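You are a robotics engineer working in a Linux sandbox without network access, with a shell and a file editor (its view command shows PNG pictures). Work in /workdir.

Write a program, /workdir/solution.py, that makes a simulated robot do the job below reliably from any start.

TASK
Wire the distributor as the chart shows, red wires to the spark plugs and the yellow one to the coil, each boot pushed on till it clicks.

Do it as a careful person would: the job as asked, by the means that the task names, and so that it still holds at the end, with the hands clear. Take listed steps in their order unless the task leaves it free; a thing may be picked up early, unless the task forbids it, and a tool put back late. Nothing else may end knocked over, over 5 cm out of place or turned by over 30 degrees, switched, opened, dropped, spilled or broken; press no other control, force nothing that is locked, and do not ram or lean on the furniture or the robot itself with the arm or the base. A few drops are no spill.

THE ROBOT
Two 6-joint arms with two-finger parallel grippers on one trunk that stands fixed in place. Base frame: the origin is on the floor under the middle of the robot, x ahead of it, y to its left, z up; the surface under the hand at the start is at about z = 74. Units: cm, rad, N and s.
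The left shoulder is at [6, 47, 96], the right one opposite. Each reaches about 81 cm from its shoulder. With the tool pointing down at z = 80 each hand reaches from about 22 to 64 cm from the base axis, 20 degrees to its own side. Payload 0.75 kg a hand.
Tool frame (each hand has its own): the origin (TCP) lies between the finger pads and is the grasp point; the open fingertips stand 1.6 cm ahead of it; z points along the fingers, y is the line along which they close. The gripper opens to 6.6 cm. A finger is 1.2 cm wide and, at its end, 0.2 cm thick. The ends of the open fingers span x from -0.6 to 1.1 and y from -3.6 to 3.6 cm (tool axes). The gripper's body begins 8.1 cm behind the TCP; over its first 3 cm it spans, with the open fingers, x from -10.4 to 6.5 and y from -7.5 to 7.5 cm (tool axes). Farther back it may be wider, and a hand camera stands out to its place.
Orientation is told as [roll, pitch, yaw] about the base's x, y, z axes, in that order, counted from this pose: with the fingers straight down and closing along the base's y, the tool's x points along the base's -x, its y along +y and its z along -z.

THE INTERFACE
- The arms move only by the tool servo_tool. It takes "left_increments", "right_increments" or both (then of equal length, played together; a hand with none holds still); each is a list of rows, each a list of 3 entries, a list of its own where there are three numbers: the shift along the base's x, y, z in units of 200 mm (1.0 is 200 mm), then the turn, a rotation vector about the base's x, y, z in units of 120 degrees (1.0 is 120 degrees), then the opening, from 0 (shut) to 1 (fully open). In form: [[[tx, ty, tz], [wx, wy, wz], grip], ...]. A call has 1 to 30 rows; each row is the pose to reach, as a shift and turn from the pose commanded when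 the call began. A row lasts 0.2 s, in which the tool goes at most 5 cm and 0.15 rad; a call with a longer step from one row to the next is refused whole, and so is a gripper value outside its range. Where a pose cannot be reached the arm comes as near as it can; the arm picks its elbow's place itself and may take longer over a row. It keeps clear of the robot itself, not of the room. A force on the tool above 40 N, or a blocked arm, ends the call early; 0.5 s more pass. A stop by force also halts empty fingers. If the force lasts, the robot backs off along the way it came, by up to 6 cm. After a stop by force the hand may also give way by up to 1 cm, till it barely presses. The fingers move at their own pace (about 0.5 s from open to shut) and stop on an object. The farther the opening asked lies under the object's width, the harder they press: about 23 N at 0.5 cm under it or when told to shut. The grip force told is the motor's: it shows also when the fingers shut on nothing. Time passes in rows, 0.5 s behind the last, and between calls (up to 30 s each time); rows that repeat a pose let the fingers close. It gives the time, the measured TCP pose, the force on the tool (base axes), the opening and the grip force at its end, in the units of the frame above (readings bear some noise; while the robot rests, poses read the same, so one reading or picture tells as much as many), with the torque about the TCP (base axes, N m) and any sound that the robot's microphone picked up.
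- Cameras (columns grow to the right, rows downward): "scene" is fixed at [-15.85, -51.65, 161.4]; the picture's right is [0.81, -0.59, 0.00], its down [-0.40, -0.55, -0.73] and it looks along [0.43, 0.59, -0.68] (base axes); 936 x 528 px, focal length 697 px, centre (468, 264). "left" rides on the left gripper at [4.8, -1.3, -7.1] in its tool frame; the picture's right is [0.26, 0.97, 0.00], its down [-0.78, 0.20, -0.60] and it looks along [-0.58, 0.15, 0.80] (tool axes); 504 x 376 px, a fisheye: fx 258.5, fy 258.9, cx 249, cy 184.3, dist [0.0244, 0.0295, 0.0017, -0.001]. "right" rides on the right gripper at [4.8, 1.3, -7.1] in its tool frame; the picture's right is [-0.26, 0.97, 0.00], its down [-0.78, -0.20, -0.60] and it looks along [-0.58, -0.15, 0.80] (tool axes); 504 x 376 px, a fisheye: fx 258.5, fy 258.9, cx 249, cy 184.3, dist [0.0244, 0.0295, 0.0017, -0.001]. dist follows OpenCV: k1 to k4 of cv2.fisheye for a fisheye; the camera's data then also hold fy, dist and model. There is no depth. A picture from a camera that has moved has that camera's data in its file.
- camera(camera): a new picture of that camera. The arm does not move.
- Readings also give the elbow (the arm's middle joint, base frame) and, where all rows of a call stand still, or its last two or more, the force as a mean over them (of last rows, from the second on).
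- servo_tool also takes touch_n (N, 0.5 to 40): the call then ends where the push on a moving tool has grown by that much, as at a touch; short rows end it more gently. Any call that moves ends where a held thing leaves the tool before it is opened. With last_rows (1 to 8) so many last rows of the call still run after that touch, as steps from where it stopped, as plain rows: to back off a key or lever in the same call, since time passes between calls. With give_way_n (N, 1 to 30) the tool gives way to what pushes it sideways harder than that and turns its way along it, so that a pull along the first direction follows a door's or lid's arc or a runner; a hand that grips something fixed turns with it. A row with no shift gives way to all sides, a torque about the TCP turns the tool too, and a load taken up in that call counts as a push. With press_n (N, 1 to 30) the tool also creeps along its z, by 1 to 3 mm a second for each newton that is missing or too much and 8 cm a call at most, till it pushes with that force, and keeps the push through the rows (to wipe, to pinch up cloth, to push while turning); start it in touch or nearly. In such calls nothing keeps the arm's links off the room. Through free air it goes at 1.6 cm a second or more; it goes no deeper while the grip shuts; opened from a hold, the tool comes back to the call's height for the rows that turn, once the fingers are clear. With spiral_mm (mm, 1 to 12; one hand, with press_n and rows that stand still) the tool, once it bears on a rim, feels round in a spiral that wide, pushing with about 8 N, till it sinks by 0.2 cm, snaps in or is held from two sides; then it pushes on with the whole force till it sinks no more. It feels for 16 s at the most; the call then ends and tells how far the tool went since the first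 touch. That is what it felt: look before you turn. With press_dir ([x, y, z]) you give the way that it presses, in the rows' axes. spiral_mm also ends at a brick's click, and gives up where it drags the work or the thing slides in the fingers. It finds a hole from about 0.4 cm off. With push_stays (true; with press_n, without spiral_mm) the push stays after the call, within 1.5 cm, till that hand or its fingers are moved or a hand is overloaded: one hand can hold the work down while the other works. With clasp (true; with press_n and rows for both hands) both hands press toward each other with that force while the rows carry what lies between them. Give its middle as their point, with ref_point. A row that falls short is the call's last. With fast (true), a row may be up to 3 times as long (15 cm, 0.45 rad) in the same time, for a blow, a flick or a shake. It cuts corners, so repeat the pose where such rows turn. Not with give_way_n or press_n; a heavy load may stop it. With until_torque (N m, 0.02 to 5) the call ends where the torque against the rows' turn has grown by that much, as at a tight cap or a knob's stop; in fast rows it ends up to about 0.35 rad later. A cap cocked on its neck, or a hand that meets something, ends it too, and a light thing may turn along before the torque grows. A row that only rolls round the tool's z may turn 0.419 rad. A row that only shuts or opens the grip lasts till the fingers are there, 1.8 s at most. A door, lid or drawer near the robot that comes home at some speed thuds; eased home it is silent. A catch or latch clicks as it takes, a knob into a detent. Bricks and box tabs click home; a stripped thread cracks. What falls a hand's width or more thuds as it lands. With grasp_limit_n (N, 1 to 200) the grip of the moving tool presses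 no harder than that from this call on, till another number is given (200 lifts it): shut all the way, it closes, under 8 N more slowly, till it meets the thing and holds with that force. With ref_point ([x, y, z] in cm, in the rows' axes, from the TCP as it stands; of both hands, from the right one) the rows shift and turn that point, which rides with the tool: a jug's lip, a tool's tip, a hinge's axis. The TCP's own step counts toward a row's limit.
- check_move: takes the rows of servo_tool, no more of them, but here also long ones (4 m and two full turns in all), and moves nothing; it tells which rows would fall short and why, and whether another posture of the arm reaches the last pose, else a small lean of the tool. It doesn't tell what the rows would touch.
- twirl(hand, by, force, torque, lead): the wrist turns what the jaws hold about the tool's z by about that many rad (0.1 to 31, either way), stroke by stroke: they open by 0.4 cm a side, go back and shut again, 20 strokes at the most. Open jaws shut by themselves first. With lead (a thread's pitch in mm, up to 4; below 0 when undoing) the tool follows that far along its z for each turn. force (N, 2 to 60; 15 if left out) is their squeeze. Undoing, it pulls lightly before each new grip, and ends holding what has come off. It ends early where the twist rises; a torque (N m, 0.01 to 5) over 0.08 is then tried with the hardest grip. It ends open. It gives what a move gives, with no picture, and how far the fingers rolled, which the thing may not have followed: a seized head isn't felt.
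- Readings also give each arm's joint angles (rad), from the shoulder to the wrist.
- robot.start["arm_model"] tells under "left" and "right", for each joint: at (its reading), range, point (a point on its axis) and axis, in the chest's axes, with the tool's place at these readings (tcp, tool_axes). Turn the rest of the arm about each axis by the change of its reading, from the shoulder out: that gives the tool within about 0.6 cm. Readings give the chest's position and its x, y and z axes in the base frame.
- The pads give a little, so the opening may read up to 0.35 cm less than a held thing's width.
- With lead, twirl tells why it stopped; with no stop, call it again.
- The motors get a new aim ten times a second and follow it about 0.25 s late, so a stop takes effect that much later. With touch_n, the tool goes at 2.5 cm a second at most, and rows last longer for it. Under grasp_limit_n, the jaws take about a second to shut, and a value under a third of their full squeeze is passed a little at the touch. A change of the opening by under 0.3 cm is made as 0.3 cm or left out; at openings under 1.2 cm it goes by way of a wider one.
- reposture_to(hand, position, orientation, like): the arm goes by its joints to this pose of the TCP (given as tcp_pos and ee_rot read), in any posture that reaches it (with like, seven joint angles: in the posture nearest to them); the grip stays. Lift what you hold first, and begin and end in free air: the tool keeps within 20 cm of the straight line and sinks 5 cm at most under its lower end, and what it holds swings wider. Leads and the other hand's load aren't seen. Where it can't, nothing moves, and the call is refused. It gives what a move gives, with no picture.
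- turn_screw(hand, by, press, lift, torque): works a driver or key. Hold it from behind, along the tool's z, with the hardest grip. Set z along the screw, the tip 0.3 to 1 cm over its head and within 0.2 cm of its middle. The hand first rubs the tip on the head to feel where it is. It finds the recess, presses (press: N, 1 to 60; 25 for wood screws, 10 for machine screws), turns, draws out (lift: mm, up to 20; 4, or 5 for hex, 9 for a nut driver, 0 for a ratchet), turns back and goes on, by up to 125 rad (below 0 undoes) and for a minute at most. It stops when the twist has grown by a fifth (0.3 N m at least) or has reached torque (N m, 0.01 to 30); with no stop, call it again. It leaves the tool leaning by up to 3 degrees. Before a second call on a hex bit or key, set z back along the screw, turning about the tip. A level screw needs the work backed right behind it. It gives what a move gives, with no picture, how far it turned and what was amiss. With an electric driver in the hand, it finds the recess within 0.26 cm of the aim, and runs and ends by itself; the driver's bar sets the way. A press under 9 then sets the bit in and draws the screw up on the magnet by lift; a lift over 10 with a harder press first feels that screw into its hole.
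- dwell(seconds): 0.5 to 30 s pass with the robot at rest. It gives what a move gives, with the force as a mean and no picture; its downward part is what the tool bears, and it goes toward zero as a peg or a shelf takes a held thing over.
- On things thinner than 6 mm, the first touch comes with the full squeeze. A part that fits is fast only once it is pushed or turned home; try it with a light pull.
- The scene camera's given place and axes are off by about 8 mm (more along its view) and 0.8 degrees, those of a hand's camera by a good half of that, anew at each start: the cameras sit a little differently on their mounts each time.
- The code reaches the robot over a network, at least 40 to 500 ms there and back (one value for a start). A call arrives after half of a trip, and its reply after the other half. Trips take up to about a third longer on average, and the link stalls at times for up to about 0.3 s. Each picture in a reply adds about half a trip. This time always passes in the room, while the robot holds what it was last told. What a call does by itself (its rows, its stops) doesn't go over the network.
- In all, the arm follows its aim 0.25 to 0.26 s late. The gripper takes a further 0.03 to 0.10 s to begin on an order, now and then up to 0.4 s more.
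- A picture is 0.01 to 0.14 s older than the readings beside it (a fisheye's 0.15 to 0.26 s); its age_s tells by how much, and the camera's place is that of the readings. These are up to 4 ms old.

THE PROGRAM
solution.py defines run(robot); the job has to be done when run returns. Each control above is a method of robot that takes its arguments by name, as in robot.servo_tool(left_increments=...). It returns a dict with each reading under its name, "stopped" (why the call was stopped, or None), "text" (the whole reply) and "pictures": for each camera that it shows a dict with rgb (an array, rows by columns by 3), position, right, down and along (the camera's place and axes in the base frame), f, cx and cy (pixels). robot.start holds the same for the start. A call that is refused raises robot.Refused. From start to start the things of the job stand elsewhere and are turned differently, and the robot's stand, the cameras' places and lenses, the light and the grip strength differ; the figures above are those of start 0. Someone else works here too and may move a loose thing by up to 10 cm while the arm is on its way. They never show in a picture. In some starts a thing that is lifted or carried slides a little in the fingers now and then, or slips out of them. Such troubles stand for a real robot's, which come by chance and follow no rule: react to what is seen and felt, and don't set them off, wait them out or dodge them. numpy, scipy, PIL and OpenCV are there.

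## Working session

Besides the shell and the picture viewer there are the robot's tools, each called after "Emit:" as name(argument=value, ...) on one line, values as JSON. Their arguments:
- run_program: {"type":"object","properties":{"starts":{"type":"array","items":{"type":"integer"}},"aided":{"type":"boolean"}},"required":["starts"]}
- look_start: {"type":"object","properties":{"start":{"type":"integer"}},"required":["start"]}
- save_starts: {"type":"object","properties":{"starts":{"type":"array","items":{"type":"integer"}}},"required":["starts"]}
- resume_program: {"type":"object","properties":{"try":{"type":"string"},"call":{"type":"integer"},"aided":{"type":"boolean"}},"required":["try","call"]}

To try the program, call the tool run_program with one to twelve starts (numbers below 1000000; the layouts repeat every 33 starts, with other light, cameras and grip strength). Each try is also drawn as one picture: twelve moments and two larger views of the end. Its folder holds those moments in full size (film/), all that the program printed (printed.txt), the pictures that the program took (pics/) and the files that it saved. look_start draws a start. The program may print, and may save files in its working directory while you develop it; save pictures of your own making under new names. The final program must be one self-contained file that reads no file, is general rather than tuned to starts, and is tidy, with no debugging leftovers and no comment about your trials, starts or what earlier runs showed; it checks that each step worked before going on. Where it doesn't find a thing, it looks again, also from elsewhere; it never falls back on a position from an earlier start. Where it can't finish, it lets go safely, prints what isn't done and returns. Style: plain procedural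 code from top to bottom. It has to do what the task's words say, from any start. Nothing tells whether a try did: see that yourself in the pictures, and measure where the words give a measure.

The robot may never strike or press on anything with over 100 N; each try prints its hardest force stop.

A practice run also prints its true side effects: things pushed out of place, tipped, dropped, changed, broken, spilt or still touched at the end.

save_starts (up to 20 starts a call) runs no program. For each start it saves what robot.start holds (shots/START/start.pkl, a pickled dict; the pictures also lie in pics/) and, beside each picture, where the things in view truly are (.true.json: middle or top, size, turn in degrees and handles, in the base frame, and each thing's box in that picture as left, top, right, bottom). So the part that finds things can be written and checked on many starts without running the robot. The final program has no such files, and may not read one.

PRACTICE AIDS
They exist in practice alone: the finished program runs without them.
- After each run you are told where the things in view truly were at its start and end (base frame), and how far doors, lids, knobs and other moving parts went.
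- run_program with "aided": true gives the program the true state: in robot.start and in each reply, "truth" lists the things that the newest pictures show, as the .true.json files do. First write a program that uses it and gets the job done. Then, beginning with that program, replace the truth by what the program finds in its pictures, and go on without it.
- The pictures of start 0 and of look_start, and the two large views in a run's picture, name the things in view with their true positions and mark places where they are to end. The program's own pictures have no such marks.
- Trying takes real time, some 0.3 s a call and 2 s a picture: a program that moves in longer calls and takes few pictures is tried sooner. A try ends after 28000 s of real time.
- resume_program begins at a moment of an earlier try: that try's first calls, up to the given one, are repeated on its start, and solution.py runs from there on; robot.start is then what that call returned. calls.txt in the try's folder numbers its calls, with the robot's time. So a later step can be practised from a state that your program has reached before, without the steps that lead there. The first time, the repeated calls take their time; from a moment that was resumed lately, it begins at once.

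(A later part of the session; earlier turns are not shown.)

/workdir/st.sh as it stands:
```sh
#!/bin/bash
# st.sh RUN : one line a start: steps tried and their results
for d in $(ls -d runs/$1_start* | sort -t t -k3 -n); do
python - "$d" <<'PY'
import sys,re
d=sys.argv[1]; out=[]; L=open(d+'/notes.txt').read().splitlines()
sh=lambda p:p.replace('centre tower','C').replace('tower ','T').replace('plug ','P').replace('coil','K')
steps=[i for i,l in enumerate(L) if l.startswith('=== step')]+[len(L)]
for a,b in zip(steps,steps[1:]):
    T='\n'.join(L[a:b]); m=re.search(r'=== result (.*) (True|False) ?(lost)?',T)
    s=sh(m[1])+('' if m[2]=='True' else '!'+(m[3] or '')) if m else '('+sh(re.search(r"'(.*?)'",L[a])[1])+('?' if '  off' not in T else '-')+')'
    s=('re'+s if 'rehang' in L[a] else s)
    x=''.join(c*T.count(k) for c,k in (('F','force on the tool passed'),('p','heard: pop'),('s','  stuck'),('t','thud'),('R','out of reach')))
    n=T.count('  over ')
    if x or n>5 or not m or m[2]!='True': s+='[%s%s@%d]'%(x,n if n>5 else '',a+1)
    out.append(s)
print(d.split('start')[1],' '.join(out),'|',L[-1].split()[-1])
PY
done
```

View /workdir/tmp_g.png

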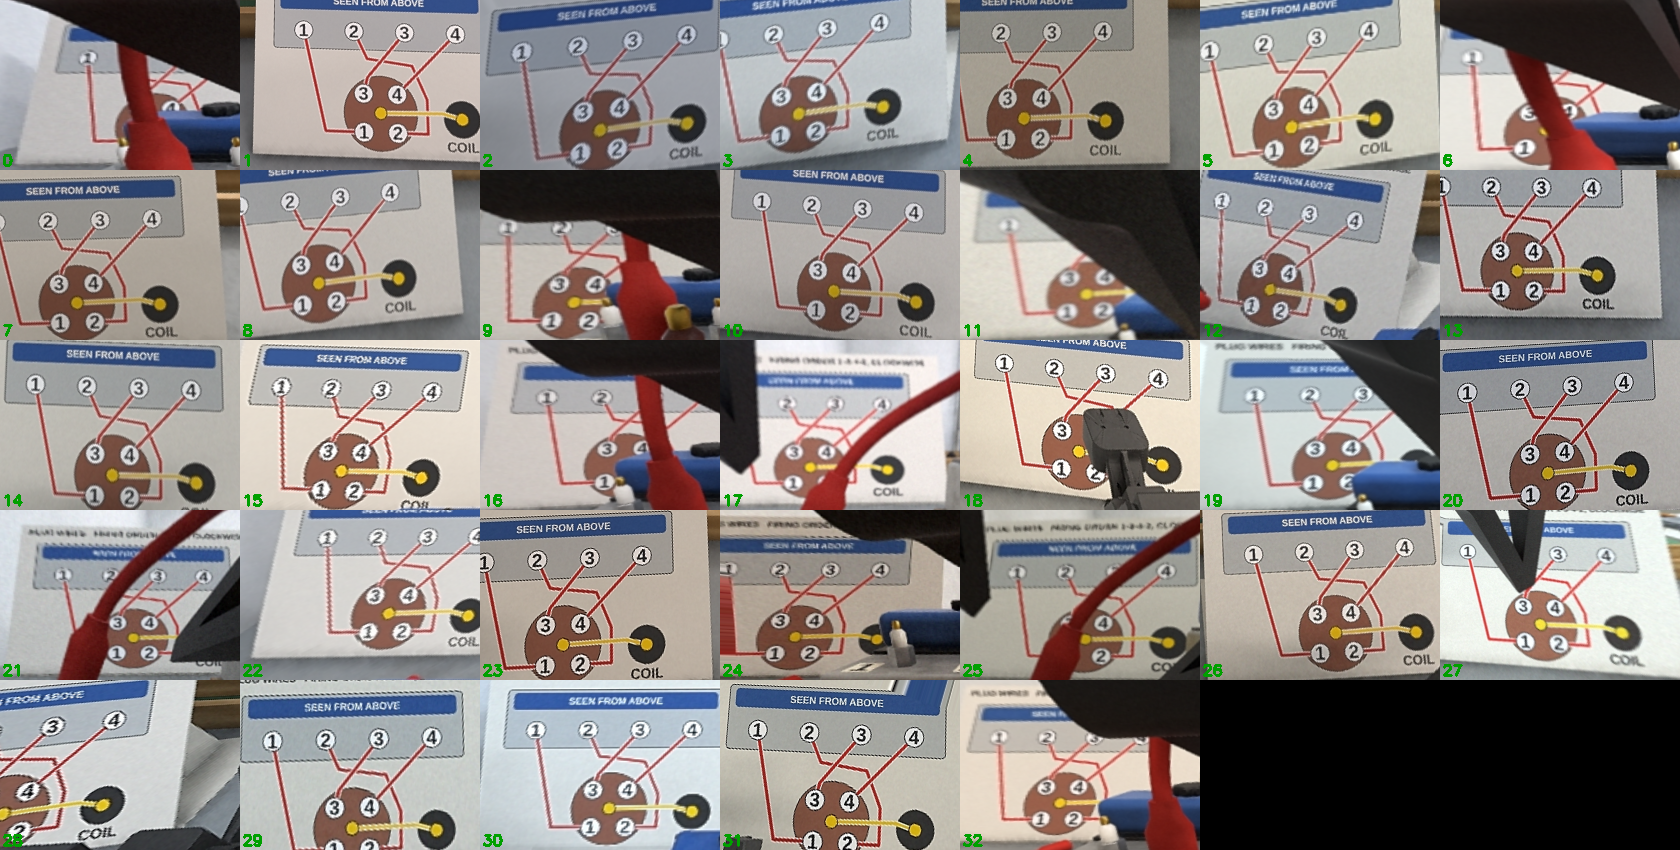

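Emit:
run_program(starts=[297,298,299,300,301,302,303,304,305,306,307,308], aided=true)

```text
start 297: the program ran to its end; ended at 794 s after 389 calls; force stops 0; side effects: none; picture: runs/033_start297/film.png
truly, at the start (base frame, cm): red plug wire middle [40.1, 42.0, 74.4]; red boot middle [25.4, 38.8, 74.9], turned -87.0 degrees; red boot middle [55.1, 40.3, 74.9], turned -87.0 degrees; red plug wire middle [39.0, 47.4, 74.4]; red boot middle [24.4, 43.7, 74.9], turned -85.0 degrees; red boot middle [54.1, 46.2, 74.9], turned -85.0 degrees; red plug wire middle [35.9, 53.3, 74.4]; red boot middle [21.3, 49.6, 74.9], turned -85.0 degrees; red boot middle [51.0, 52.2, 74.9], turned -85.0 degrees; red plug wire middle [48.5, -12.7, 75.0]; red boot middle [33.6, -14.8, 74.9], turned -74.0 degrees; red boot middle [62.3, -6.6, 74.9], turned -75.0 degrees; yellow coil wire middle [41.5, -17.2, 74.4]; yellow boot middle [26.5, -18.5, 74.9], turned -76.0 degrees; yellow boot middle [55.3, -11.2, 74.9], turned -76.0 degrees; float middle [40.0, -77.5, 75.4], turned -90.0 degrees
truly, at the end (base frame, cm): red plug wire middle [37.4, 12.9, 94.2]; red boot middle [42.8, 11.0, 85.5], turned -26.0 degrees; red boot middle [34.1, 17.6, 86.9], turned 96.0 degrees; red plug wire middle [35.6, 23.1, 93.6]; red boot middle [28.9, 17.6, 86.9], turned -78.0 degrees; red boot middle [42.7, 27.0, 85.5], turned 70.0 degrees; red plug wire middle [34.9, 17.7, 93.5]; red boot middle [28.9, 12.4, 86.9], turned -85.0 degrees; red boot middle [42.7, 19.0, 85.5], turned -12.0 degrees; red plug wire middle [39.0, 6.8, 94.2]; red boot middle [34.1, 12.4, 86.9], turned -55.0 degrees; red boot middle [42.7, 3.0, 85.5], turned 104.0 degrees; yellow coil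 wire middle [33.2, 9.6, 95.8]; yellow boot middle [31.5, 15.0, 88.1], turned -25.0 degrees; yellow boot middle [31.0, 2.5, 87.9], turned 110.0 degrees; booster middle [30.5, -77.5, 75.8], turned -20.0 degrees

start 298: the program ran to its end; ended at 696 s after 363 calls; force stops 1, the hardest at 40 N; side effects: none; picture: runs/033_start298/film.png
truly, at the start (base frame, cm): red plug wire middle [43.1, 22.1, 74.4]; red boot middle [28.0, 22.3, 74.9], turned -100.0 degrees; red boot middle [57.4, 17.2, 74.9], turned -100.0 degrees; red plug wire middle [40.1, 29.0, 74.4]; red boot middle [25.2, 27.1, 74.9], turned -92.0 degrees; red boot middle [55.0, 26.0, 74.9], turned -92.0 degrees; red plug wire middle [41.1, 40.1, 74.4]; red boot middle [26.1, 39.6, 74.9], turned -97.0 degrees; red boot middle [55.6, 35.8, 74.9], turned -97.0 degrees; red plug wire middle [48.2, -24.8, 74.4]; red boot middle [33.1, -25.4, 74.9], turned -79.0 degrees; red boot middle [62.3, -19.5, 74.9], turned -79.0 degrees; yellow coil wire middle [43.0, -35.7, 74.4]; yellow boot middle [28.0, -37.9, 74.9], turned -72.0 degrees; yellow boot middle [56.4, -28.8, 74.9], turned -72.0 degrees
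truly, at the end (base frame, cm): red plug wire middle [35.6, 1.6, 93.8]; red boot middle [28.9, -2.6, 86.9], turned -71.0 degrees; red boot middle [42.7, 4.0, 85.6], turned 78.0 degrees; red plug wire middle [39.4, -1.0, 94.4]; red boot middle [34.0, 2.6, 86.9], turned 130.0 degrees; red boot middle [42.8, -4.2, 85.6], turned -84.0 degrees; red plug wire middle [35.0, 8.7, 93.5]; red boot middle [28.9, 2.6, 86.9], turned -84.0 degrees; red boot middle [42.7, 12.1, 85.5], turned 31.0 degrees; red plug wire middle [37.7, -8.6, 94.2]; red boot middle [34.1, -2.6, 86.9], turned -70.0 degrees; red boot middle [42.7, -12.2, 85.6], turned 145.0 degrees; yellow coil wire middle [30.9, -6.7, 96.2]; yellow boot middle [31.5, 0.0, 88.1], turned -97.0 degrees; yellow boot middle [31.0, -12.6, 87.9], turned 99.0 degrees

start 299: the program ran to its end; ended at 667 s after 344 calls; force stops 0; side effects: none; picture: runs/033_start299/film.png
truly, at the start (base frame, cm): red plug wire middle [40.3, 31.5, 74.4]; red boot middle [25.8, 27.5, 74.9], turned -84.0 degrees; red boot middle [55.5, 30.8, 74.9], turned -83.0 degrees; red plug wire middle [41.1, 38.5, 74.4]; red boot middle [27.1, 32.7, 74.9], turned -77.0 degrees; red boot middle [56.1, 39.5, 74.9], turned -77.0 degrees; red plug wire middle [42.8, 45.5, 74.4]; red boot middle [28.0, 42.4, 74.9], turned -87.0 degrees; red boot middle [57.8, 43.8, 74.9], turned -87.0 degrees; red plug wire middle [48.6, -12.5, 74.4]; red boot middle [33.5, -11.3, 74.9], turned -85.0 degrees; red boot middle [63.2, -8.7, 74.9], turned -85.0 degrees; yellow coil wire middle [40.5, -23.2, 74.4]; yellow boot middle [26.7, -17.2, 74.9], turned -104.0 degrees; yellow boot middle [55.6, -24.5, 74.9], turned -104.0 degrees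; wiring chart middle [74.0, 40.2, 87.3], turned -84.0 degrees
truly, at the end (base frame, cm): red plug wire middle [39.9, 12.8, 93.5]; red boot middle [33.9, 7.4, 86.9], turned -69.0 degrees; red boot middle [47.7, 14.0, 85.5], turned -24.0 degrees; red plug wire middle [42.7, 8.4, 94.5]; red boot middle [39.1, 12.7, 86.9], turned 104.0 degrees; red boot middle [47.7, 6.0, 85.5], turned -61.0 degrees; red plug wire middle [39.8, 19.1, 93.3]; red boot middle [33.9, 12.6, 86.9], turned -85.0 degrees; red boot middle [47.7, 22.0, 85.5], turned -15.0 degrees; red plug wire middle [43.7, 2.8, 94.4]; red boot middle [39.0, 7.5, 87.0], turned -51.0 degrees; red boot middle [47.7, -2.0, 85.5], turned 135.0 degrees; yellow coil wire middle [37.4, 4.5, 96.0]; yellow boot middle [36.5, 10.0, 88.1], turned -47.0 degrees; yellow boot middle [36.0, -2.5, 87.9], turned 124.0 degrees

start 300: the program ran to its end; ended at 1288 s after 634 calls; force stops 0; side effects: ign coil wire is still touched; picture: runs/033_start300/film.png
truly, at the start (base frame, cm): red plug wire middle [37.9, 40.7, 74.4]; red boot middle [22.9, 39.8, 74.9], turned -96.0 degrees; red boot middle [52.5, 36.8, 74.9], turned -96.0 degrees; red plug wire middle [36.0, 46.1, 74.4]; red boot middle [21.1, 44.0, 74.9], turned -91.0 degrees; red boot middle [50.9, 43.4, 74.9], turned -91.0 degrees; red plug wire middle [36.5, 55.3, 74.4]; red boot middle [21.4, 54.1, 74.9], turned -95.0 degrees; red boot middle [51.1, 51.7, 74.9], turned -95.0 degrees; red plug wire middle [44.2, -9.9, 74.4]; red boot middle [29.3, -7.8, 74.9], turned -89.0 degrees; red boot middle [59.1, -7.1, 74.9], turned -89.0 degrees; yellow coil wire middle [37.7, -21.4, 74.4]; yellow boot middle [22.9, -24.4, 74.9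], turned -69.0 degrees; yellow boot middle [50.8, -13.9, 74.9], turned -69.0 degrees; float middle [40.0, -77.5, 75.4], turned -90.0 degrees
truly, at the end (base frame, cm): red plug wire middle [38.8, 15.0, 94.5]; red boot middle [42.7, 11.0, 85.5], turned -45.0 degrees; red boot middle [34.0, 17.6, 86.9], turned 145.0 degrees; red plug wire middle [35.8, 22.7, 93.8]; red boot middle [28.9, 17.5, 86.9], turned -165.0 degrees; red boot middle [42.7, 26.9, 85.6], turned -18.0 degrees; red plug wire middle [35.2, 17.5, 93.6]; red boot middle [28.9, 12.4, 86.9], turned -85.0 degrees; red boot middle [42.7, 18.9, 85.6], turned -23.0 degrees; red plug wire middle [39.4, 7.6, 94.4]; red boot middle [34.1, 12.4, 86.9], turned -71.0 degrees; red boot middle [42.7, 3.0, 85.5], turned 105.0 degrees; yellow coil wire middle [25.7, 10.4, 84.2]; yellow boot middle [31.0, 2.5, 87.9], turned 76.0 degrees
Not done: no boot on the centre tower

start 301: the program ran to its end; ended at 758 s after 343 calls; force stops 0; side effects: none; picture: runs/033_start301/film.png
truly, at the start (base frame, cm): red plug wire middle [49.3, 35.3, 74.4]; red boot middle [34.3, 34.1, 74.9], turned -95.0 degrees; red boot middle [64.0, 31.8, 74.9], turned -95.0 degrees; red plug wire middle [47.3, 42.2, 74.4]; red boot middle [32.3, 41.2, 74.9], turned -96.0 degrees; red boot middle [62.0, 38.3, 74.9], turned -96.0 degrees; red plug wire middle [48.1, 51.6, 74.4]; red boot middle [33.9, 46.6, 74.9], turned -80.0 degrees; red boot middle [63.2, 51.9, 74.9], turned -80.0 degrees; red plug wire middle [53.8, -15.2, 74.4]; red boot middle [39.1, -11.4, 74.9], turned -95.0 degrees; red boot middle [68.8, -14.0, 74.9], turned -95.0 degrees; yellow coil wire middle [50.3, -19.7, 74.4];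 yellow boot middle [35.4, -16.9, 74.9], turned -92.0 degrees; yellow boot middle [65.2, -17.7, 74.9], turned -92.0 degrees
truly, at the end (base frame, cm): red plug wire middle [44.8, 12.8, 93.4]; red boot middle [38.9, 7.4, 86.9], turned -74.0 degrees; red boot middle [52.7, 14.0, 85.5], turned -14.0 degrees; red plug wire middle [46.9, 6.9, 93.8]; red boot middle [44.1, 12.6, 86.9], turned 93.0 degrees; red boot middle [52.8, 6.0, 85.5], turned 8.0 degrees; red plug wire middle [44.7, 18.9, 93.4]; red boot middle [38.9, 12.5, 87.0], turned -66.0 degrees; red boot middle [52.7, 22.0, 85.5], turned -7.0 degrees; red plug wire middle [48.0, 2.0, 94.3]; red boot middle [44.1, 7.5, 86.9], turned -73.0 degrees; red boot middle [52.7, -2.0, 85.5], turned 133.0 degrees; yellow coil wire middle [40.3, 3.8, 96.1]; yellow boot middle [41.5, 10.0, 88.1], turned -99.0 degrees; yellow boot middle [41.0, -2.5, 87.9], turned 114.0 degrees

start 302: the program ran to its end; ended at 899 s after 361 calls; force stops 0; side effects: none; picture: runs/033_start302/film.png
truly, at the start (base frame, cm): red plug wire middle [36.0, 35.0, 74.4]; red boot middle [20.9, 34.6, 74.9], turned -97.0 degrees; red boot middle [50.5, 30.7, 74.9], turned -98.0 degrees; red plug wire middle [35.8, 42.4, 74.4]; red boot middle [21.1, 39.1, 74.9], turned -86.0 degrees; red boot middle [50.9, 41.0, 74.9], turned -86.0 degrees; red plug wire middle [34.9, 52.1, 74.4]; red boot middle [19.9, 51.3, 74.9], turned -96.0 degrees; red boot middle [49.5, 48.1, 74.9], turned -96.0 degrees; red plug wire middle [36.6, -14.0, 74.4]; red boot middle [21.7, -11.9, 74.9], turned -89.0 degrees; red boot middle [51.5, -11.2, 74.9], turned -89.0 degrees; yellow coil wire middle [40.3, -25.4, 74.4]; yellow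 boot middle [25.3, -27.9, 74.9], turned -71.0 degrees; yellow boot middle [53.6, -18.4, 74.9], turned -71.0 degrees; wiring chart middle [69.4, 45.0, 87.3], turned -83.0 degrees
truly, at the end (base frame, cm): red plug wire middle [38.2, 9.0, 94.5]; red boot middle [42.8, 6.0, 85.5], turned -36.0 degrees; red boot middle [34.1, 12.6, 86.9], turned 123.0 degrees; red plug wire middle [34.9, 12.9, 93.5]; red boot middle [29.0, 7.4, 86.9], turned -75.0 degrees; red boot middle [42.7, 14.0, 85.5], turned -30.0 degrees; red plug wire middle [34.7, 19.4, 93.2]; red boot middle [28.9, 12.6, 86.9], turned -76.0 degrees; red boot middle [42.7, 22.0, 85.5], turned -45.0 degrees; red plug wire middle [38.8, 2.3, 94.4]; red boot middle [34.1, 7.4, 86.9], turned -63.0 degrees; red boot middle [42.7, -2.0, 85.5], turned 125.0 degrees; yellow coil wire middle [32.5, 3.3, 96.1]; yellow boot middle [31.5, 10.0, 88.1], turned -84.0 degrees; yellow boot middle [31.0, -2.6, 87.9], turned 82.0 degrees; wiring chart middle [69.4, 45.0, 87.3], turned -83.0 degrees

start 303: the program ran to its end; ended at 710 s after 341 calls; force stops 0; side effects: none; picture: runs/033_start303/film.png
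truly, at the start (base frame, cm): red plug wire middle [40.3, 36.8, 74.4]; red boot middle [25.4, 34.5, 74.9], turned -90.0 degrees; red boot middle [55.2, 34.4, 74.9], turned -90.0 degrees; red plug wire middle [42.0, 42.4, 74.4]; red boot middle [27.0, 40.5, 74.9], turned -92.0 degrees; red boot middle [56.8, 39.4, 74.9], turned -92.0 degrees; red plug wire middle [40.7, 52.6, 74.4]; red boot middle [26.9, 46.5, 74.9], turned -75.0 degrees; red boot middle [55.7, 54.0, 74.9], turned -75.0 degrees; red plug wire middle [53.3, -14.1, 74.4]; red boot middle [38.2, -14.2, 74.9], turned -80.0 degrees; red boot middle [67.6, -9.1, 74.9], turned -80.0 degrees; yellow coil wire middle [42.8, -22.3, 74.4]; yellow boot middle [28.4, -17.8, 74.9], turned -98.0 degrees; yellow boot middle [57.9, -22.0, 74.9], turned -98.0 degrees
truly, at the end (base frame, cm): red plug wire middle [43.7, 8.9, 94.5]; red boot middle [39.1, 12.6, 86.9], turned 120.0 degrees; red boot middle [47.7, 6.0, 85.5], turned -75.0 degrees; red plug wire middle [40.1, 12.6, 93.6]; red boot middle [33.9, 7.4, 86.9], turned -92.0 degrees; red boot middle [47.7, 14.0, 85.5], turned -11.0 degrees; red plug wire middle [39.7, 19.1, 93.3]; red boot middle [33.9, 12.6, 86.9], turned -83.0 degrees; red boot middle [47.7, 22.0, 85.5], turned -3.0 degrees; red plug wire middle [42.6, 1.7, 94.2]; red boot middle [39.1, 7.5, 86.9], turned -84.0 degrees; red boot middle [47.7, -2.1, 85.5], turned 133.0 degrees; yellow coil wire middle [35.4, 3.9, 96.1]; yellow boot middle [36.5, 10.0, 88.1], turned -97.0 degrees; yellow boot middle [36.0, -2.5, 87.9], turned 114.0 degrees

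start 304: the program ran to its end; ended at 738 s after 342 calls; force stops 0; side effects: none; picture: runs/033_start304/film.png
truly, at the start (base frame, cm): red plug wire middle [35.1, 40.8, 74.4]; red boot middle [20.5, 37.0, 74.9], turned -84.0 degrees; red boot middle [50.2, 39.9, 74.9], turned -84.0 degrees; red plug wire middle [35.4, 48.8, 74.4]; red boot middle [20.6, 45.8, 74.9], turned -88.0 degrees; red boot middle [50.4, 47.0, 74.9], turned -88.0 degrees; red plug wire middle [37.0, 57.2, 74.4]; red boot middle [22.2, 54.6, 74.9], turned -89.0 degrees; red boot middle [52.0, 55.1, 74.9], turned -89.0 degrees; red plug wire middle [37.6, -12.0, 74.4]; red boot middle [22.7, -9.7, 74.9], turned -90.0 degrees; red boot middle [52.5, -9.5, 74.9], turned -90.0 degrees; yellow coil wire middle [37.6, -19.5, 74.4]; yellow boot middle [22.5, -18.7, 74.9], turned -84.0 degrees; yellow boot middle [52.1, -15.5, 74.9], turned -84.0 degrees
truly, at the end (base frame, cm): red plug wire middle [38.3, 14.3, 94.6]; red boot middle [42.7, 11.0, 85.5], turned -38.0 degrees; red boot middle [34.1, 17.6, 86.9], turned 128.0 degrees; red plug wire middle [35.7, 22.7, 93.7]; red boot middle [28.9, 17.5, 87.0], turned -78.0 degrees; red boot middle [42.7, 27.0, 85.5], turned 80.0 degrees; red plug wire middle [35.5, 16.5, 93.8]; red boot middle [28.9, 12.4, 86.9], turned -76.0 degrees; red boot middle [42.7, 19.0, 85.5], turned 75.0 degrees; red plug wire middle [38.4, 7.0, 94.4]; red boot middle [34.1, 12.5, 86.9], turned -54.0 degrees; red boot middle [42.7, 2.8, 85.6], turned 141.0 degrees; yellow coil wire middle [33.0, 9.4, 95.9]; yellow boot middle [31.4, 15.0, 88.1], turned -47.0 degrees; yellow boot middle [31.0, 2.5, 87.9], turned 107.0 degrees;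 wiring chart middle [68.4, 51.5, 87.3], turned -88.0 degrees

start 305: the program ran to its end; ended at 677 s after 354 calls; force stops 0; side effects: none; picture: runs/033_start305/film.png
truly, at the start (base frame, cm): red plug wire middle [44.6, 36.2, 74.4]; red boot middle [29.9, 32.8, 74.9], turned -86.0 degrees; red boot middle [59.6, 34.8, 74.9], turned -86.0 degrees; red plug wire middle [47.0, 40.6, 74.4]; red boot middle [32.2, 37.5, 74.9], turned -87.0 degrees; red boot middle [62.0, 39.0, 74.9], turned -87.0 degrees; red plug wire middle [49.2, 51.4, 74.4]; red boot middle [34.4, 54.5, 74.9], turned -111.0 degrees; red boot middle [62.2, 43.8, 74.9], turned -111.0 degrees; red plug wire middle [47.5, -15.0, 74.4]; red boot middle [32.5, -13.7, 74.9], turned -86.0 degrees; red boot middle [62.2, -11.4, 74.9], turned -85.0 degrees; yellow coil wire middle [49.2, -22.9, 74.4]; yellow boot middle [34.3, -25.3, 74.9], turned -72.0 degrees; yellow boot middle [62.6, -16.0, 74.9], turned -72.0 degrees
truly, at the end (base frame, cm): red plug wire middle [44.7, 13.1, 93.4]; red boot middle [39.0, 7.5, 86.9], turned -67.0 degrees; red boot middle [52.7, 14.1, 85.5], turned -17.0 degrees; red plug wire middle [46.9, 8.1, 94.1]; red boot middle [52.7, 6.0, 85.5], turned -36.0 degrees; red boot middle [44.1, 12.7, 86.9], turned 30.0 degrees; red plug wire middle [45.8, 17.7, 93.8]; red boot middle [38.9, 12.6, 86.9], turned -151.0 degrees; red boot middle [52.7, 22.0, 85.5], turned 1.0 degrees; red plug wire middle [48.8, 2.6, 94.4]; red boot middle [44.1, 7.5, 86.9], turned -46.0 degrees; red boot middle [52.7, -2.0, 85.5], turned 134.0 degrees; yellow coil wire middle [39.7, 3.7, 95.9]; yellow boot middle [41.5, 10.0, 88.1], turned -113.0 degrees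; yellow boot middle [41.0, -2.5, 87.9], turned 124.0 degrees

start 306: the program ran to its end; ended at 683 s after 356 calls; force stops 0; side effects: none; picture: runs/033_start306/film.png
truly, at the start (base frame, cm): red plug wire middle [46.1, 29.0, 74.4]; red boot middle [31.3, 26.5, 74.9], turned -90.0 degrees; red boot middle [61.1, 26.7, 74.9], turned -90.0 degrees; red plug wire middle [45.5, 36.3, 74.4]; red boot middle [30.5, 35.2, 74.9], turned -95.0 degrees; red boot middle [60.2, 32.6, 74.9], turned -95.0 degrees; red plug wire middle [45.4, 40.8, 74.4]; red boot middle [30.3, 40.3, 74.9], turned -97.0 degrees; red boot middle [59.8, 36.5, 74.9], turned -97.0 degrees; red plug wire middle [45.1, -20.2, 74.4]; red boot middle [30.4, -16.5, 74.9], turned -95.0 degrees; red boot middle [60.1, -19.1, 74.9], turned -95.0 degrees; yellow coil wire middle [46.2, -31.3, 74.4]; yellow boot middle [31.1, -32.3, 74.9], turned -77.0 degrees; yellow boot middle [60.1, -25.5, 74.9], turned -77.0 degrees
truly, at the end (base frame, cm): red plug wire middle [44.7, 7.9, 93.4]; red boot middle [38.9, 2.4, 86.9], turned -67.0 degrees; red boot middle [52.7, 9.0, 85.5], turned -17.0 degrees; red plug wire middle [48.3, 3.2, 94.5]; red boot middle [52.7, 0.8, 85.6], turned -79.0 degrees; red boot middle [44.1, 7.7, 86.9], turned 41.0 degrees; red plug wire middle [44.6, 14.1, 93.3]; red boot middle [38.9, 7.6, 86.9], turned -67.0 degrees; red boot middle [52.7, 17.0, 85.5], turned -15.0 degrees; red plug wire middle [48.6, -0.9, 94.1]; red boot middle [44.0, 2.4, 86.9], turned 13.0 degrees; red boot middle [52.7, -7.0, 85.5], turned 175.0 degrees; yellow coil wire middle [41.6, -0.8, 96.2]; yellow boot middle [41.5, 5.0, 88.1], turned -56.0 degrees; yellow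 boot middle [41.0, -7.5, 87.9], turned 131.0 degrees

start 307: the program ran to its end; ended at 1724 s after 760 calls; force stops 0; side effects: none; picture: runs/033_start307/film.png
truly, at the start (base frame, cm): red plug wire middle [44.4, 34.7, 74.4]; red boot middle [29.4, 33.8, 74.9], turned -95.0 degrees; red boot middle [59.0, 30.9, 74.9], turned -95.0 degrees; red plug wire middle [43.9, 43.0, 74.4]; red boot middle [28.9, 42.0, 74.9], turned -95.0 degrees; red boot middle [58.5, 39.2, 74.9], turned -95.0 degrees; red plug wire middle [41.2, 49.9, 74.4]; red boot middle [26.2, 50.9, 74.9], turned -103.0 degrees; red boot middle [55.2, 44.2, 74.9], turned -103.0 degrees; red plug wire middle [45.2, -15.2, 74.4]; red boot middle [30.8, -10.6, 74.9], turned -99.0 degrees; red boot middle [60.3, -15.0, 74.9], turned -99.0 degrees; yellow coil wire middle [41.3, -25.3, 74.4]; yellow boot middle [26.4, -22.9, 74.9], turned -90.0 degrees; yellow boot middle [56.2, -22.9, 74.9], turned -90.0 degrees
truly, at the end (base frame, cm): red plug wire middle [42.3, 7.9, 94.3]; red boot middle [39.1, 12.6, 86.9], turned 100.0 degrees; red boot middle [47.7, 6.0, 85.5], turned -50.0 degrees; red plug wire middle [39.7, 12.8, 93.5]; red boot middle [33.9, 7.4, 86.9], turned -75.0 degrees; red boot middle [47.7, 14.0, 85.5], turned -18.0 degrees; red plug wire middle [39.8, 19.2, 93.3]; red boot middle [33.9, 12.6, 86.9], turned -85.0 degrees; red boot middle [47.7, 22.0, 85.5], turned -17.0 degrees; red plug wire middle [37.2, -4.7, 87.0]; red boot middle [28.7, -8.0, 76.1], turned 22.0 degrees; red boot middle [47.7, -2.0, 85.5], turned -161.0 degrees; yellow coil wire middle [35.8, 4.0, 96.2]; yellow boot middle [36.5, 10.1, 88.2], turned -83.0 degrees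; yellow boot middle [36.0, -2.5, 87.9], turned 118.0 degrees
Not done: no boot on the tower 4

start 308: the program ran to its end; ended at 681 s after 346 calls; force stops 0; side effects: none; picture: runs/033_start308/film.png
truly, at the start (base frame, cm): red plug wire middle [44.8, 36.5, 74.4]; red boot middle [29.8, 35.4, 74.9], turned -95.0 degrees; red boot middle [59.4, 32.8, 74.9], turned -95.0 degrees; red plug wire middle [41.3, 41.9, 74.4]; red boot middle [26.2, 41.1, 74.9], turned -96.0 degrees; red boot middle [55.9, 37.9, 74.9], turned -96.0 degrees; red plug wire middle [41.5, 49.7, 74.4]; red boot middle [26.8, 46.4, 74.9], turned -86.0 degrees; red boot middle [56.5, 48.2, 74.9], turned -87.0 degrees; red plug wire middle [50.9, -14.3, 74.5]; red boot middle [36.2, -11.3, 74.9], turned -93.0 degrees; red boot middle [66.0, -12.8, 74.9], turned -93.0 degrees; yellow coil wire middle [42.8, -22.9, 74.4]; yellow boot middle [27.9, -25.0, 74.9], turned -72.0 degrees; yellow boot middle [56.3, -16.0, 74.9], turned -72.0 degrees; wiring chart middle [76.4, 41.0, 87.3], turned -82.0 degrees
truly, at the end (base frame, cm): red plug wire middle [42.4, 7.9, 94.3]; red boot middle [39.1, 12.7, 86.9], turned 96.0 degrees; red boot middle [47.7, 6.0, 85.5], turned -34.0 degrees; red plug wire middle [39.9, 12.6, 93.5]; red boot middle [33.9, 7.4, 86.9], turned -74.0 degrees; red boot middle [47.7, 13.9, 85.5], turned -16.0 degrees; red plug wire middle [39.8, 19.0, 93.4]; red boot middle [33.9, 12.6, 86.9], turned -81.0 degrees; red boot middle [47.7, 21.9, 85.5], turned -12.0 degrees; red plug wire middle [43.7, 1.9, 94.2]; red boot middle [39.1, 7.4, 86.9], turned -66.0 degrees; red boot middle [47.8, -2.0, 85.5], turned 133.0 degrees; yellow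 coil wire middle [35.7, 3.8, 96.2]; yellow boot middle [36.5, 10.1, 88.2], turned -93.0 degrees; yellow boot middle [36.0, -2.6, 87.9], turned 118.0 degrees
```

```bash
cd /workdir && ./st.sh 033 | sort -n | cut -c1-420; cat n.sh
```

```text
297 P3 T3 T4!lost[@227] T4!lost[@285] (T4-)[@336] T4 P4 K C T2 P2 T1 P1 | 389
298 T3 P3 T4 P4 C K T2 P2[FFs7@646] T1 P1 | 363
299 T3 P3 T4 P4 K C T2 P2 T1 P1 | 344
300 P3 T3 T4 P4 K (C?)[@498] reK[p@570] (C-)[R@643] (C?)[@682] reK[p@756] (C-)[@829] (C?)[@865] reK[p@945] (C?)[@1020] reK[p@1089] (C?)[@1164] T2 P2 P1 T1 | 634
301 P3 T3 T4 P4 K C T2 P2 T1 P1 | 343
302 P3 T3 T4 P4 C K T2 P2 P1 (T1-)[@826] T1 | 361
303 T3 P3 T4 P4 K C T2 P2 T1 P1 | 341
304 P3 T3 T4 P4 K C T2 P2 T1 P1 | 342
305 T3 P3 T4 P4 K C T2 P2 P1!lost[@687] P1 T1 | 354
306 T3 P3 P4 T4 K C T2 P2 T1 P1 | 356
307 T3 P3 P4 T4![sss9@317] (T4?)[@516] reP4[p@613] (T4?)[@688] reP4[p@768] (T4?)[@853] reP4[p@939] (T4?)[@1014] reP4[p@1088] (T4?)[@1165] reP4[p@1250] (T4?)[@1325] K C T2 P2 T1 P1 | 760
308 T3 P3 T4 P4 K C T2 P2 T1 P1 | 346
#!/bin/bash
# n.sh run from to [more excluded]
sed -n "$2,$3p" runs/$1/notes.txt | grep -Ev "miss|track|cmd.*None $|trace|route|  off |doubt [0-9][0-9][0-9]|plan.*cost [0-9][0-9][0-9]|  still|TEXT.*snap${4:+|$4}" | sed 's/  */ /g; s/\[ /[/g; s/ \]/]/g; s/[a-z]* joints allow[^|]*|//; s/stops so far[^|]*|//; s/ (the readings.*//; s/bow \[[^]]*\]//; s/ aside 0.0//; s/ skew 0//; s/array//g' | uniq | cut -c1-${W:-170}
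```

```bash
cd /workdir && W=170 ./n.sh 033_start300 440 1170 'push|over|held|again|grip costs' | head -n 110
```

```text
 seat coil spin 90 cost 7.3
 cmd right 1 t 378.1 F [0.4, 2.6, 16.0] w 1.62 None snap
=== result coil True 
=== step ['centre tower'] call 194
 option [18.94 8.45 76.72 0.75 -0.1 0.65] doubt 24.4 fit 0.72  TRUE [17.4, 7.9, 75.8] y-15 t58
 option [30.01 12.33 100.83 -0.87 -0.46 0.17] doubt 43.1 fit 0.63  TRUE [34.1, 12.4, 86.9] y-71 t1
 option [20.71 -2.13 89.12 -0.75 0.05 0.66] doubt 37.5 fit 0.70  TRUE [31.1, 2.5, 87.9] y93 t3
 option [18.73 7. 76.83 0.32 0.66 0.68] doubt 38.4 fit 0.67  TRUE [17.4, 7.9, 75.8] y-15 t58
=== check 0 {'plug 3': 1.0, 'tower 3': 1.0, 'plug 4': 1.0, 'tower 4': 1.0, 'coil': 1.0}
=== step rehang ['coil'] call 224
 plan right cost 15.7
 TEXT 237  heard: pop
 seat coil spin 100 cost 14.8
 upright 0.0 -30.0 16.0 0.55 cost -4.9 snag 0.0
 cmd right 1 t 501.1 F [0.7, -2.5, 14.5] w 1.68 None snap
=== result coil True 
=== step ['centre tower'] call 257
 option [20.77 22.41 75.42 0.16 -0.2 0.97] doubt 7.1 fit 0.81  TRUE [19.7, 23.4, 76.2] y-70 t32
 plan left [20.77 22.41 75.42 0.16 -0.2 0.97] cost 86.9 slant 40 depth 1.0 roll 70 gap -0.42
 option [22.17 24.97 78.9 0.38 -0.09 0.92] doubt 2.5 fit 0.91  TRUE [19.7, 23.4, 76.2] y-70 t32
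 plan left [22.17 24.97 78.9 0.38 -0.09 0.92] cost 6.2 slant 55 depth 1.0 roll 100 gap 1.11
 plan left [20.78 23.37 76.47 0.37 -0.24 0.92] cost 13.9 slant 47 depth 1.0 roll 80 gap 0.60
 TEXT 270 left hand out of reach, approached as far as the arm can: row 4 (row 4: the arm would meet the robot's body; short by 0.1 cm and 0.07 rad) | left joints allow a
=== step ['centre tower'] call 273
 option [20.5 22.01 74.17 0.19 -0.93 -0.32] doubt 0.3 fit 0.96  TRUE [19.7, 23.4, 76.2] y-70 t32
 option [18.87 22.33 74.45 -0.54 -0.83 -0.11] doubt 3.5 fit 0.97  TRUE [19.7, 23.4, 76.2] y-70 t32
 option [20.55 25.19 69.75 0.4 -0.55 0.74] doubt 0.1 fit 0.93  TRUE [19.7, 23.4, 76.2] y-70 t32
=== check 0 {'plug 3': 1.0, 'tower 3': 1.0, 'plug 4': 1.0, 'tower 4': 1.0, 'coil': 1.0}
=== step rehang ['coil'] call 306
 plan right cost 12.9
 TEXT 319  heard: pop
 seat coil spin 90 cost 12.0
 upright 0.0 -30.0 16.0 0.55 cost -4.9 snag 0.0
 cmd right 1 t 672.7 F [-3.0, -6.4, 15.3] w 1.68 None snap
=== result coil True 
=== step ['centre tower'] call 339
 option [24.68 24.48 76.34 0.18 -0.35 0.92] doubt 0.1 fit 0.99  TRUE [23.9, 25.2, 76.9] y-71 t27
 plan left [24.68 24.48 76.34 0.18 -0.35 0.92] cost 84.5 slant 40 depth 1.0 roll 20 gap -0.48
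 option [25.26 24.56 75.51 0.56 -0.68 -0.46] doubt 0.5 fit 0.98  TRUE [23.9, 25.2, 76.9] y-71 t27
 option [24.51 24.66 77.65 -0.14 -0.41 0.9] doubt 1.2 fit 0.88  TRUE [23.9, 25.2, 76.9] y-71 t27
 plan left [24.51 24.66 77.65 -0.14 -0.41 0.9] cost 7.9 slant 47 depth 1.0 roll 0 gap 0.40
 plan left [24.81 24.88 76.97 0.15 -0.47 0.84] cost 57.6 slant 40 depth 1.0 roll 0 gap -0.17
=== step ['centre tower'] call 351
 option [24.53 24.17 75.58 0.02 -0.98 -0.19] doubt 0.3 fit 0.98  TRUE [23.9, 25.2, 76.9] y-71 t27
 option [25.09 24.81 76.98 -0.35 -0.28 0.9] doubt 3.7 fit 0.86  TRUE [23.9, 25.2, 76.9] y-71 t27
 plan left [25.09 24.81 76.98 -0.35 -0.28 0.9] cost 44.0 slant 47 depth 1.0 roll 340 gap 0.03
 option [21.35 8.73 88.71 -0.71 0.23 0.66] doubt 38.2 fit 0.70  TRUE [31.0, 2.5, 87.9] y78 t0
 option [24.32 24.53 76.27 0.17 -0.44 0.88] doubt 0.0 fit 0.99  TRUE [23.9, 25.2, 76.9] y-71 t27
 plan left [24.32 24.53 76.27 0.17 -0.44 0.88] cost 59.9 slant 47 depth 0.7 roll 30 gap -0.22
 option [29.61 6.72 99.64 -0.9 0.44 -0.05] doubt 35.6 fit 0.71  TRUE [31.0, 2.5, 87.9] y78 t0
 option [14.92 3.76 91.79 -0.7 0.46 0.54] doubt 36.6 fit 0.71  TRUE [31.0, 2.5, 87.9] y78 t0
 option [22.43 24.68 74.37 -0.83 -0.52 -0.21] doubt 4.9 fit 0.96  TRUE [23.9, 25.2, 76.9] y-71 t27
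 option [20.61 -5.2 89.18 -0.55 -0.72 0.42] doubt 22.8 fit 0.79  TRUE [31.0, 2.5, 87.9] y78 t0
 plan left [20.61 -5.2 89.18 -0.55 -0.72 0.42] cost 19.4 slant 40 depth 1.0 roll 280 gap 1.13
 plan right [20.61 -5.2 89.18 -0.55 -0.72 0.42] cost 20.6 slant 40 depth 1.0 roll 280 gap 1.13
 option [25.62 26.33 72.08 0.33 -0.48 0.82] doubt 0.4 fit 0.93  TRUE [23.9, 25.2, 76.9] y-71 t27
 option [23.3 27.36 67.57 0.32 -0.75 0.58] doubt 29.0 fit 0.69  TRUE [23.9, 25.2, 76.9] y-71 t27
=== check 0 {'plug 3': 1.0, 'tower 3': 1.0, 'plug 4': 1.0, 'tower 4': 1.0, 'coil': 1.0}
=== step rehang ['coil'] call 380
 plan right cost 14.8
 TEXT 393  heard: pop
 seat coil spin 90 cost 13.9
 upright 0.0 -30.0 16.0 0.55 cost -4.9 snag 0.0
 cmd right 1 t 834.2 F [0.3, 13.8, 18.8] w 1.65 None snap
=== result coil True 
=== step ['centre tower'] call 414
 option [37.63 15.25 79.37 0.04 0.14 0.99] doubt 24.2 fit 0.78  TRUE [35.9, 13.9, 77.1] y-153 t77
 option [23.8 -9.14 102.87 -0.9 0.39 0.18] doubt 35.3 fit 0.69  TRUE [31.0, 2.5, 88.0] y64 t0
=== check 0 {'plug 3': 1.0, 'tower 3': 1.0, 'plug 4': 1.0, 'tower 4': 1.0, 'coil': 1.0}
=== step rehang ['coil'] call 444
 plan right cost 15.6
 TEXT 457  heard: pop
 seat coil spin 100 cost 14.8
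 upright 0.0 -30.0 16.0 0.55 cost -4.9 snag 0.0
 cmd right 1 t 957.3 F [0.9, 5.6, 17.1] w 1.56 None snap
=== result coil True 
=== step ['centre tower'] call 478
```

View /workdir/runs/033_start300/film.png

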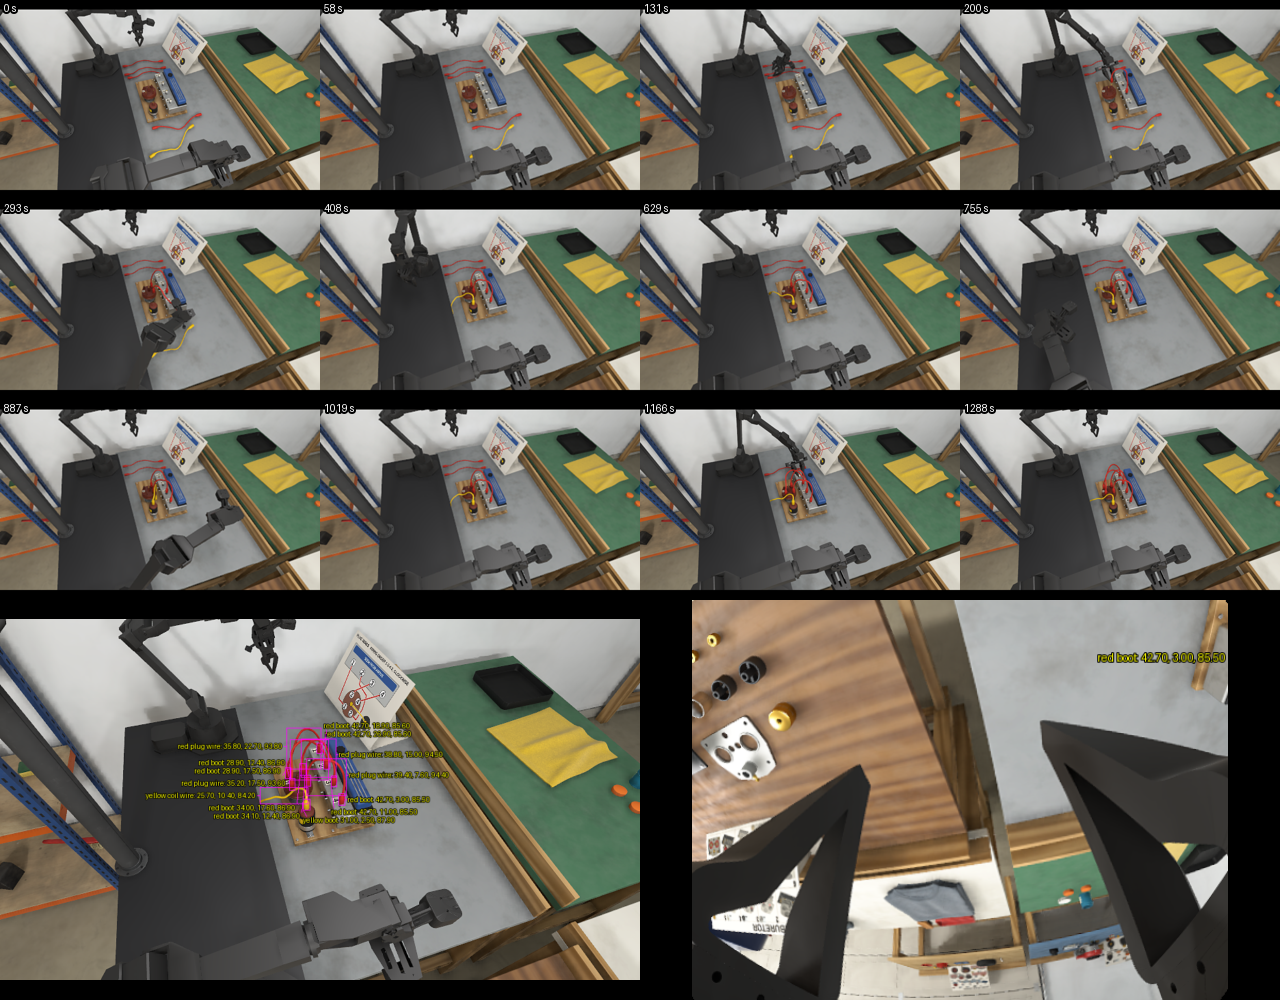

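```bash
cd /workdir && for d in runs/033_start* runs/031_start* runs/030_start* runs/029_start*; do echo -n "$(basename $d): "; awk '/=== step \[.centre tower., .coil.\]/{f=1} f&&/seat (coil|centre tower) spin/&&!s{s=$0} f&&/=== step \[.(coil|centre tower).\] /{g=1} g&&/option/&&/TRUE/{sub(/.*TRUE/,""); print s, "->", $0; exit}' $d/notes.txt | sed 's/  */ /g'; done; W=170 ./n.sh 033_start300 395 445
```

```text
033_start297:  seat coil spin 90 cost 9.2 -> [24.9, 25.5, 81.1] y-77 t28
033_start298:  seat centre tower spin 280 cost 0.9 -> [36.0, -23.3, 81.1] y116 t27
033_start299:  seat coil spin 100 cost 4.5 -> [26.4, 19.3, 81.0] y-75 t27
033_start300:  seat coil spin 90 cost 8.7 -> [17.4, 7.9, 75.8] y-15 t58
033_start301:  seat coil spin 100 cost 4.6 -> [35.4, 20.6, 80.9] y-84 t27
033_start302:  seat centre tower spin 290 cost 7.3 -> [37.0, -13.1, 81.0] y108 t27
033_start303:  seat coil spin 100 cost 4.5 -> [29.8, 20.4, 81.0] y-80 t27
033_start304:  seat coil spin 90 cost 8.1 -> [29.5, 26.2, 80.8] y-98 t27
033_start305:  seat coil spin 110 cost 4.1 -> [27.0, 16.7, 81.1] y-47 t28
033_start306:  seat coil spin 110 cost 3.9 -> [25.8, 10.7, 81.0] y-48 t27
033_start307:  seat coil spin 100 cost 4.4 -> [30.3, 20.6, 80.9] y-88 t27
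033_start308:  seat coil spin 100 cost 5.0 -> [32.7, 21.1, 80.8] y-101 t27
031_start182:  seat coil spin 100 cost 4.6 -> [24.9, 18.2, 81.9] y-36 t30
031_start184:  seat coil spin 100 cost 4.6 -> [28.1, 20.0, 81.0] y-73 t27
031_start185:  seat coil spin 100 cost 4.8 -> [29.6, 20.4, 80.9] y-86 t27
031_start186:  seat coil spin 100 cost 5.0 -> [27.0, 9.4, 81.0] y-61 t28
031_start187:  seat coil spin 100 cost 5.2 -> [27.8, 12.1, 81.0] y-53 t27
031_start189:  seat centre tower spin 290 cost 6.8 -> [33.6, -13.6, 81.1] y98 t27
031_start190:  seat coil spin 100 cost 4.6 -> [31.5, 25.8, 80.9] y-90 t27
031_start191:  seat centre tower spin 290 cost 7.4 -> [33.6, -13.6, 81.2] y100 t27
031_start194:  seat coil spin 100 cost 4.9 -> [33.5, 10.0, 80.8] y-65 t27
031_start195:  seat coil spin 100 cost 4.6 -> [26.9, 19.4, 81.0] y-68 t27
031_start196:  seat coil spin 100 cost 4.7 -> [34.2, 10.3, 80.9] y-76 t27
031_start197:  seat coil spin 100 cost 4.9 -> [26.8, 9.4, 81.0] y-70 t27
030_start165:  seat coil spin 90 cost 9.7 -> [25.8, 25.7, 80.9] y-83 t27
030_start167:  seat coil spin 100 cost 4.5 -> [27.4, 19.7, 80.8] y-79 t27
030_start168:  seat coil spin 90 cost 8.7 -> [26.8, 25.6, 79.7] y-89 t25
030_start169:  seat coil spin 100 cost 4.5 -> [42.2, 21.3, 80.7] y-112 t27
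030_start171:  seat coil spin 100 cost 4.5 -> [36.8, 21.3, 80.9] y-100 t27
030_start172:  seat coil spin 90 cost 8.1 -> [28.1, 26.0, 80.9] y-88 t27
030_start175:  seat coil spin 100 cost 4.3 -> [36.5, 21.4, 80.6] y-118 t27
030_start176:  seat coil spin 100 cost 5.0 -> [28.2, 19.9, 80.9] y-72 t27
030_start177:  seat coil spin 100 cost 4.3 -> [28.1, 14.9, 81.0] y-72 t28
030_start179:  seat coil spin 100 cost 5.1 -> [31.6, 25.8, 80.9] y-86 t27
030_start181:  seat centre tower spin 280 cost 6.0 -> [42.1, -18.8, 80.6] y97 t26
030_start182:  seat coil spin 100 cost 4.8 -> [27.8, 19.6, 81.8] y-54 t30
029_start100:  seat centre tower spin 280 cost 2.3 -> [31.7, -23.7, 81.2] y100 t27
029_start104:  seat centre tower spin 290 cost 7.4 -> [40.2, -12.0, 81.0] y117 t27
029_start108:  seat coil spin 110 cost 4.2 -> [29.0, 13.0, 80.7] y-63 t27
029_start114:  seat centre tower spin 270 cost 1.8 -> [39.3, -23.6, 81.2] y94 t27
029_start122:  seat coil spin 90 cost 8.6 -> [44.2, 10.2, 88.7] y139 t53
029_start131:  seat coil spin 100 cost 5.1 -> [20.1, 5.0, 81.3] y-24 t30
029_start140:  seat coil spin 110 cost 4.1 -> [37.5, 21.0, 80.8] y-93 t27
029_start145:  seat centre tower spin 270 cost 1.0 -> [36.1, -23.8, 81.3] y100 t27
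029_start150:  seat centre tower spin 290 cost 5.3 -> [37.3, -12.9, 81.1] y110 t27
029_start155:  seat coil spin 90 cost 8.4 -> [18.7, 11.7, 80.0] y-69 t24
029_start160:  seat centre tower spin 270 cost 1.1 -> [27.7, -23.3, 81.1] y93 t27
029_start27:  seat centre tower spin 290 cost 9.9 -> [41.4, -13.2, 81.2] y114 t27
=== result plug 4 True 
=== step ['centre tower', 'coil'] call 157
 option [52.51 -14.55 72.63 -0.86 -0.42 -0.29] doubt 2.9 fit 1.00  TRUE [50.8, -13.9, 74.9] y-69 t90
 plan right [52.51 -14.55 72.63 -0.86 -0.42 -0.29] cost 24.1 slant 63 depth 1.0 roll 70 gap 0.38
 plan right [52.51 -14.55 72.63 -0.86 -0.42 -0.29] cost 14.4 slant 63 depth 1.0 roll 70 gap 0.38
 option [23.04 -24.63 74.03 0.94 0.35 -0.01] doubt 3.9 fit 0.97  TRUE [22.9, -24.4, 74.9] y-69 t90
 plan right [23.04 -24.63 74.03 0.94 0.35 -0.01] cost 27.9 slant 63 depth 1.0 roll 290 gap 0.41
 plan right [23.04 -24.63 74.03 0.94 0.35 -0.01] cost 32.4 slant 63 depth 1.0 roll 290 gap 0.41
 plan right [52.51 -14.55 72.63 -0.86 -0.42 -0.29] cost 14.3 slant 63 depth 1.0 roll 70 gap 0.38
 again [51.27 -14.41 74.71 -0.93 -0.35 -0.07] surprise 3.3 fit 0.95 lying 0.6 TRUE [50.8, -13.9, 74.9] y-69 t90
 plan right [51.27 -14.41 74.71 -0.93 -0.35 -0.07] cost 14.2 slant 63 depth 1.0 roll 70 gap 0.38
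 again [51.25 -14.42 74.85 -0.94 -0.36 -0.01] surprise 0.8 fit 0.88 lying 0.0 TRUE [50.8, -13.9, 74.9] y-69 t90
 held mouth [1.56 0.01 1.54] axis [-0.88 -0.02 -0.48] fit 1.00 w 1.68 world [51.24 -14.28 74.97 -0.94 -0.34 0.02] TRUE [50.8, -13.7, 75.0] y-70 t90
 grip costs [8.67 8.7]
 seat coil spin 90 cost 8.7
 upright 0.0 -30.0 16.0 0.55 cost -4.9 snag 0.0
```

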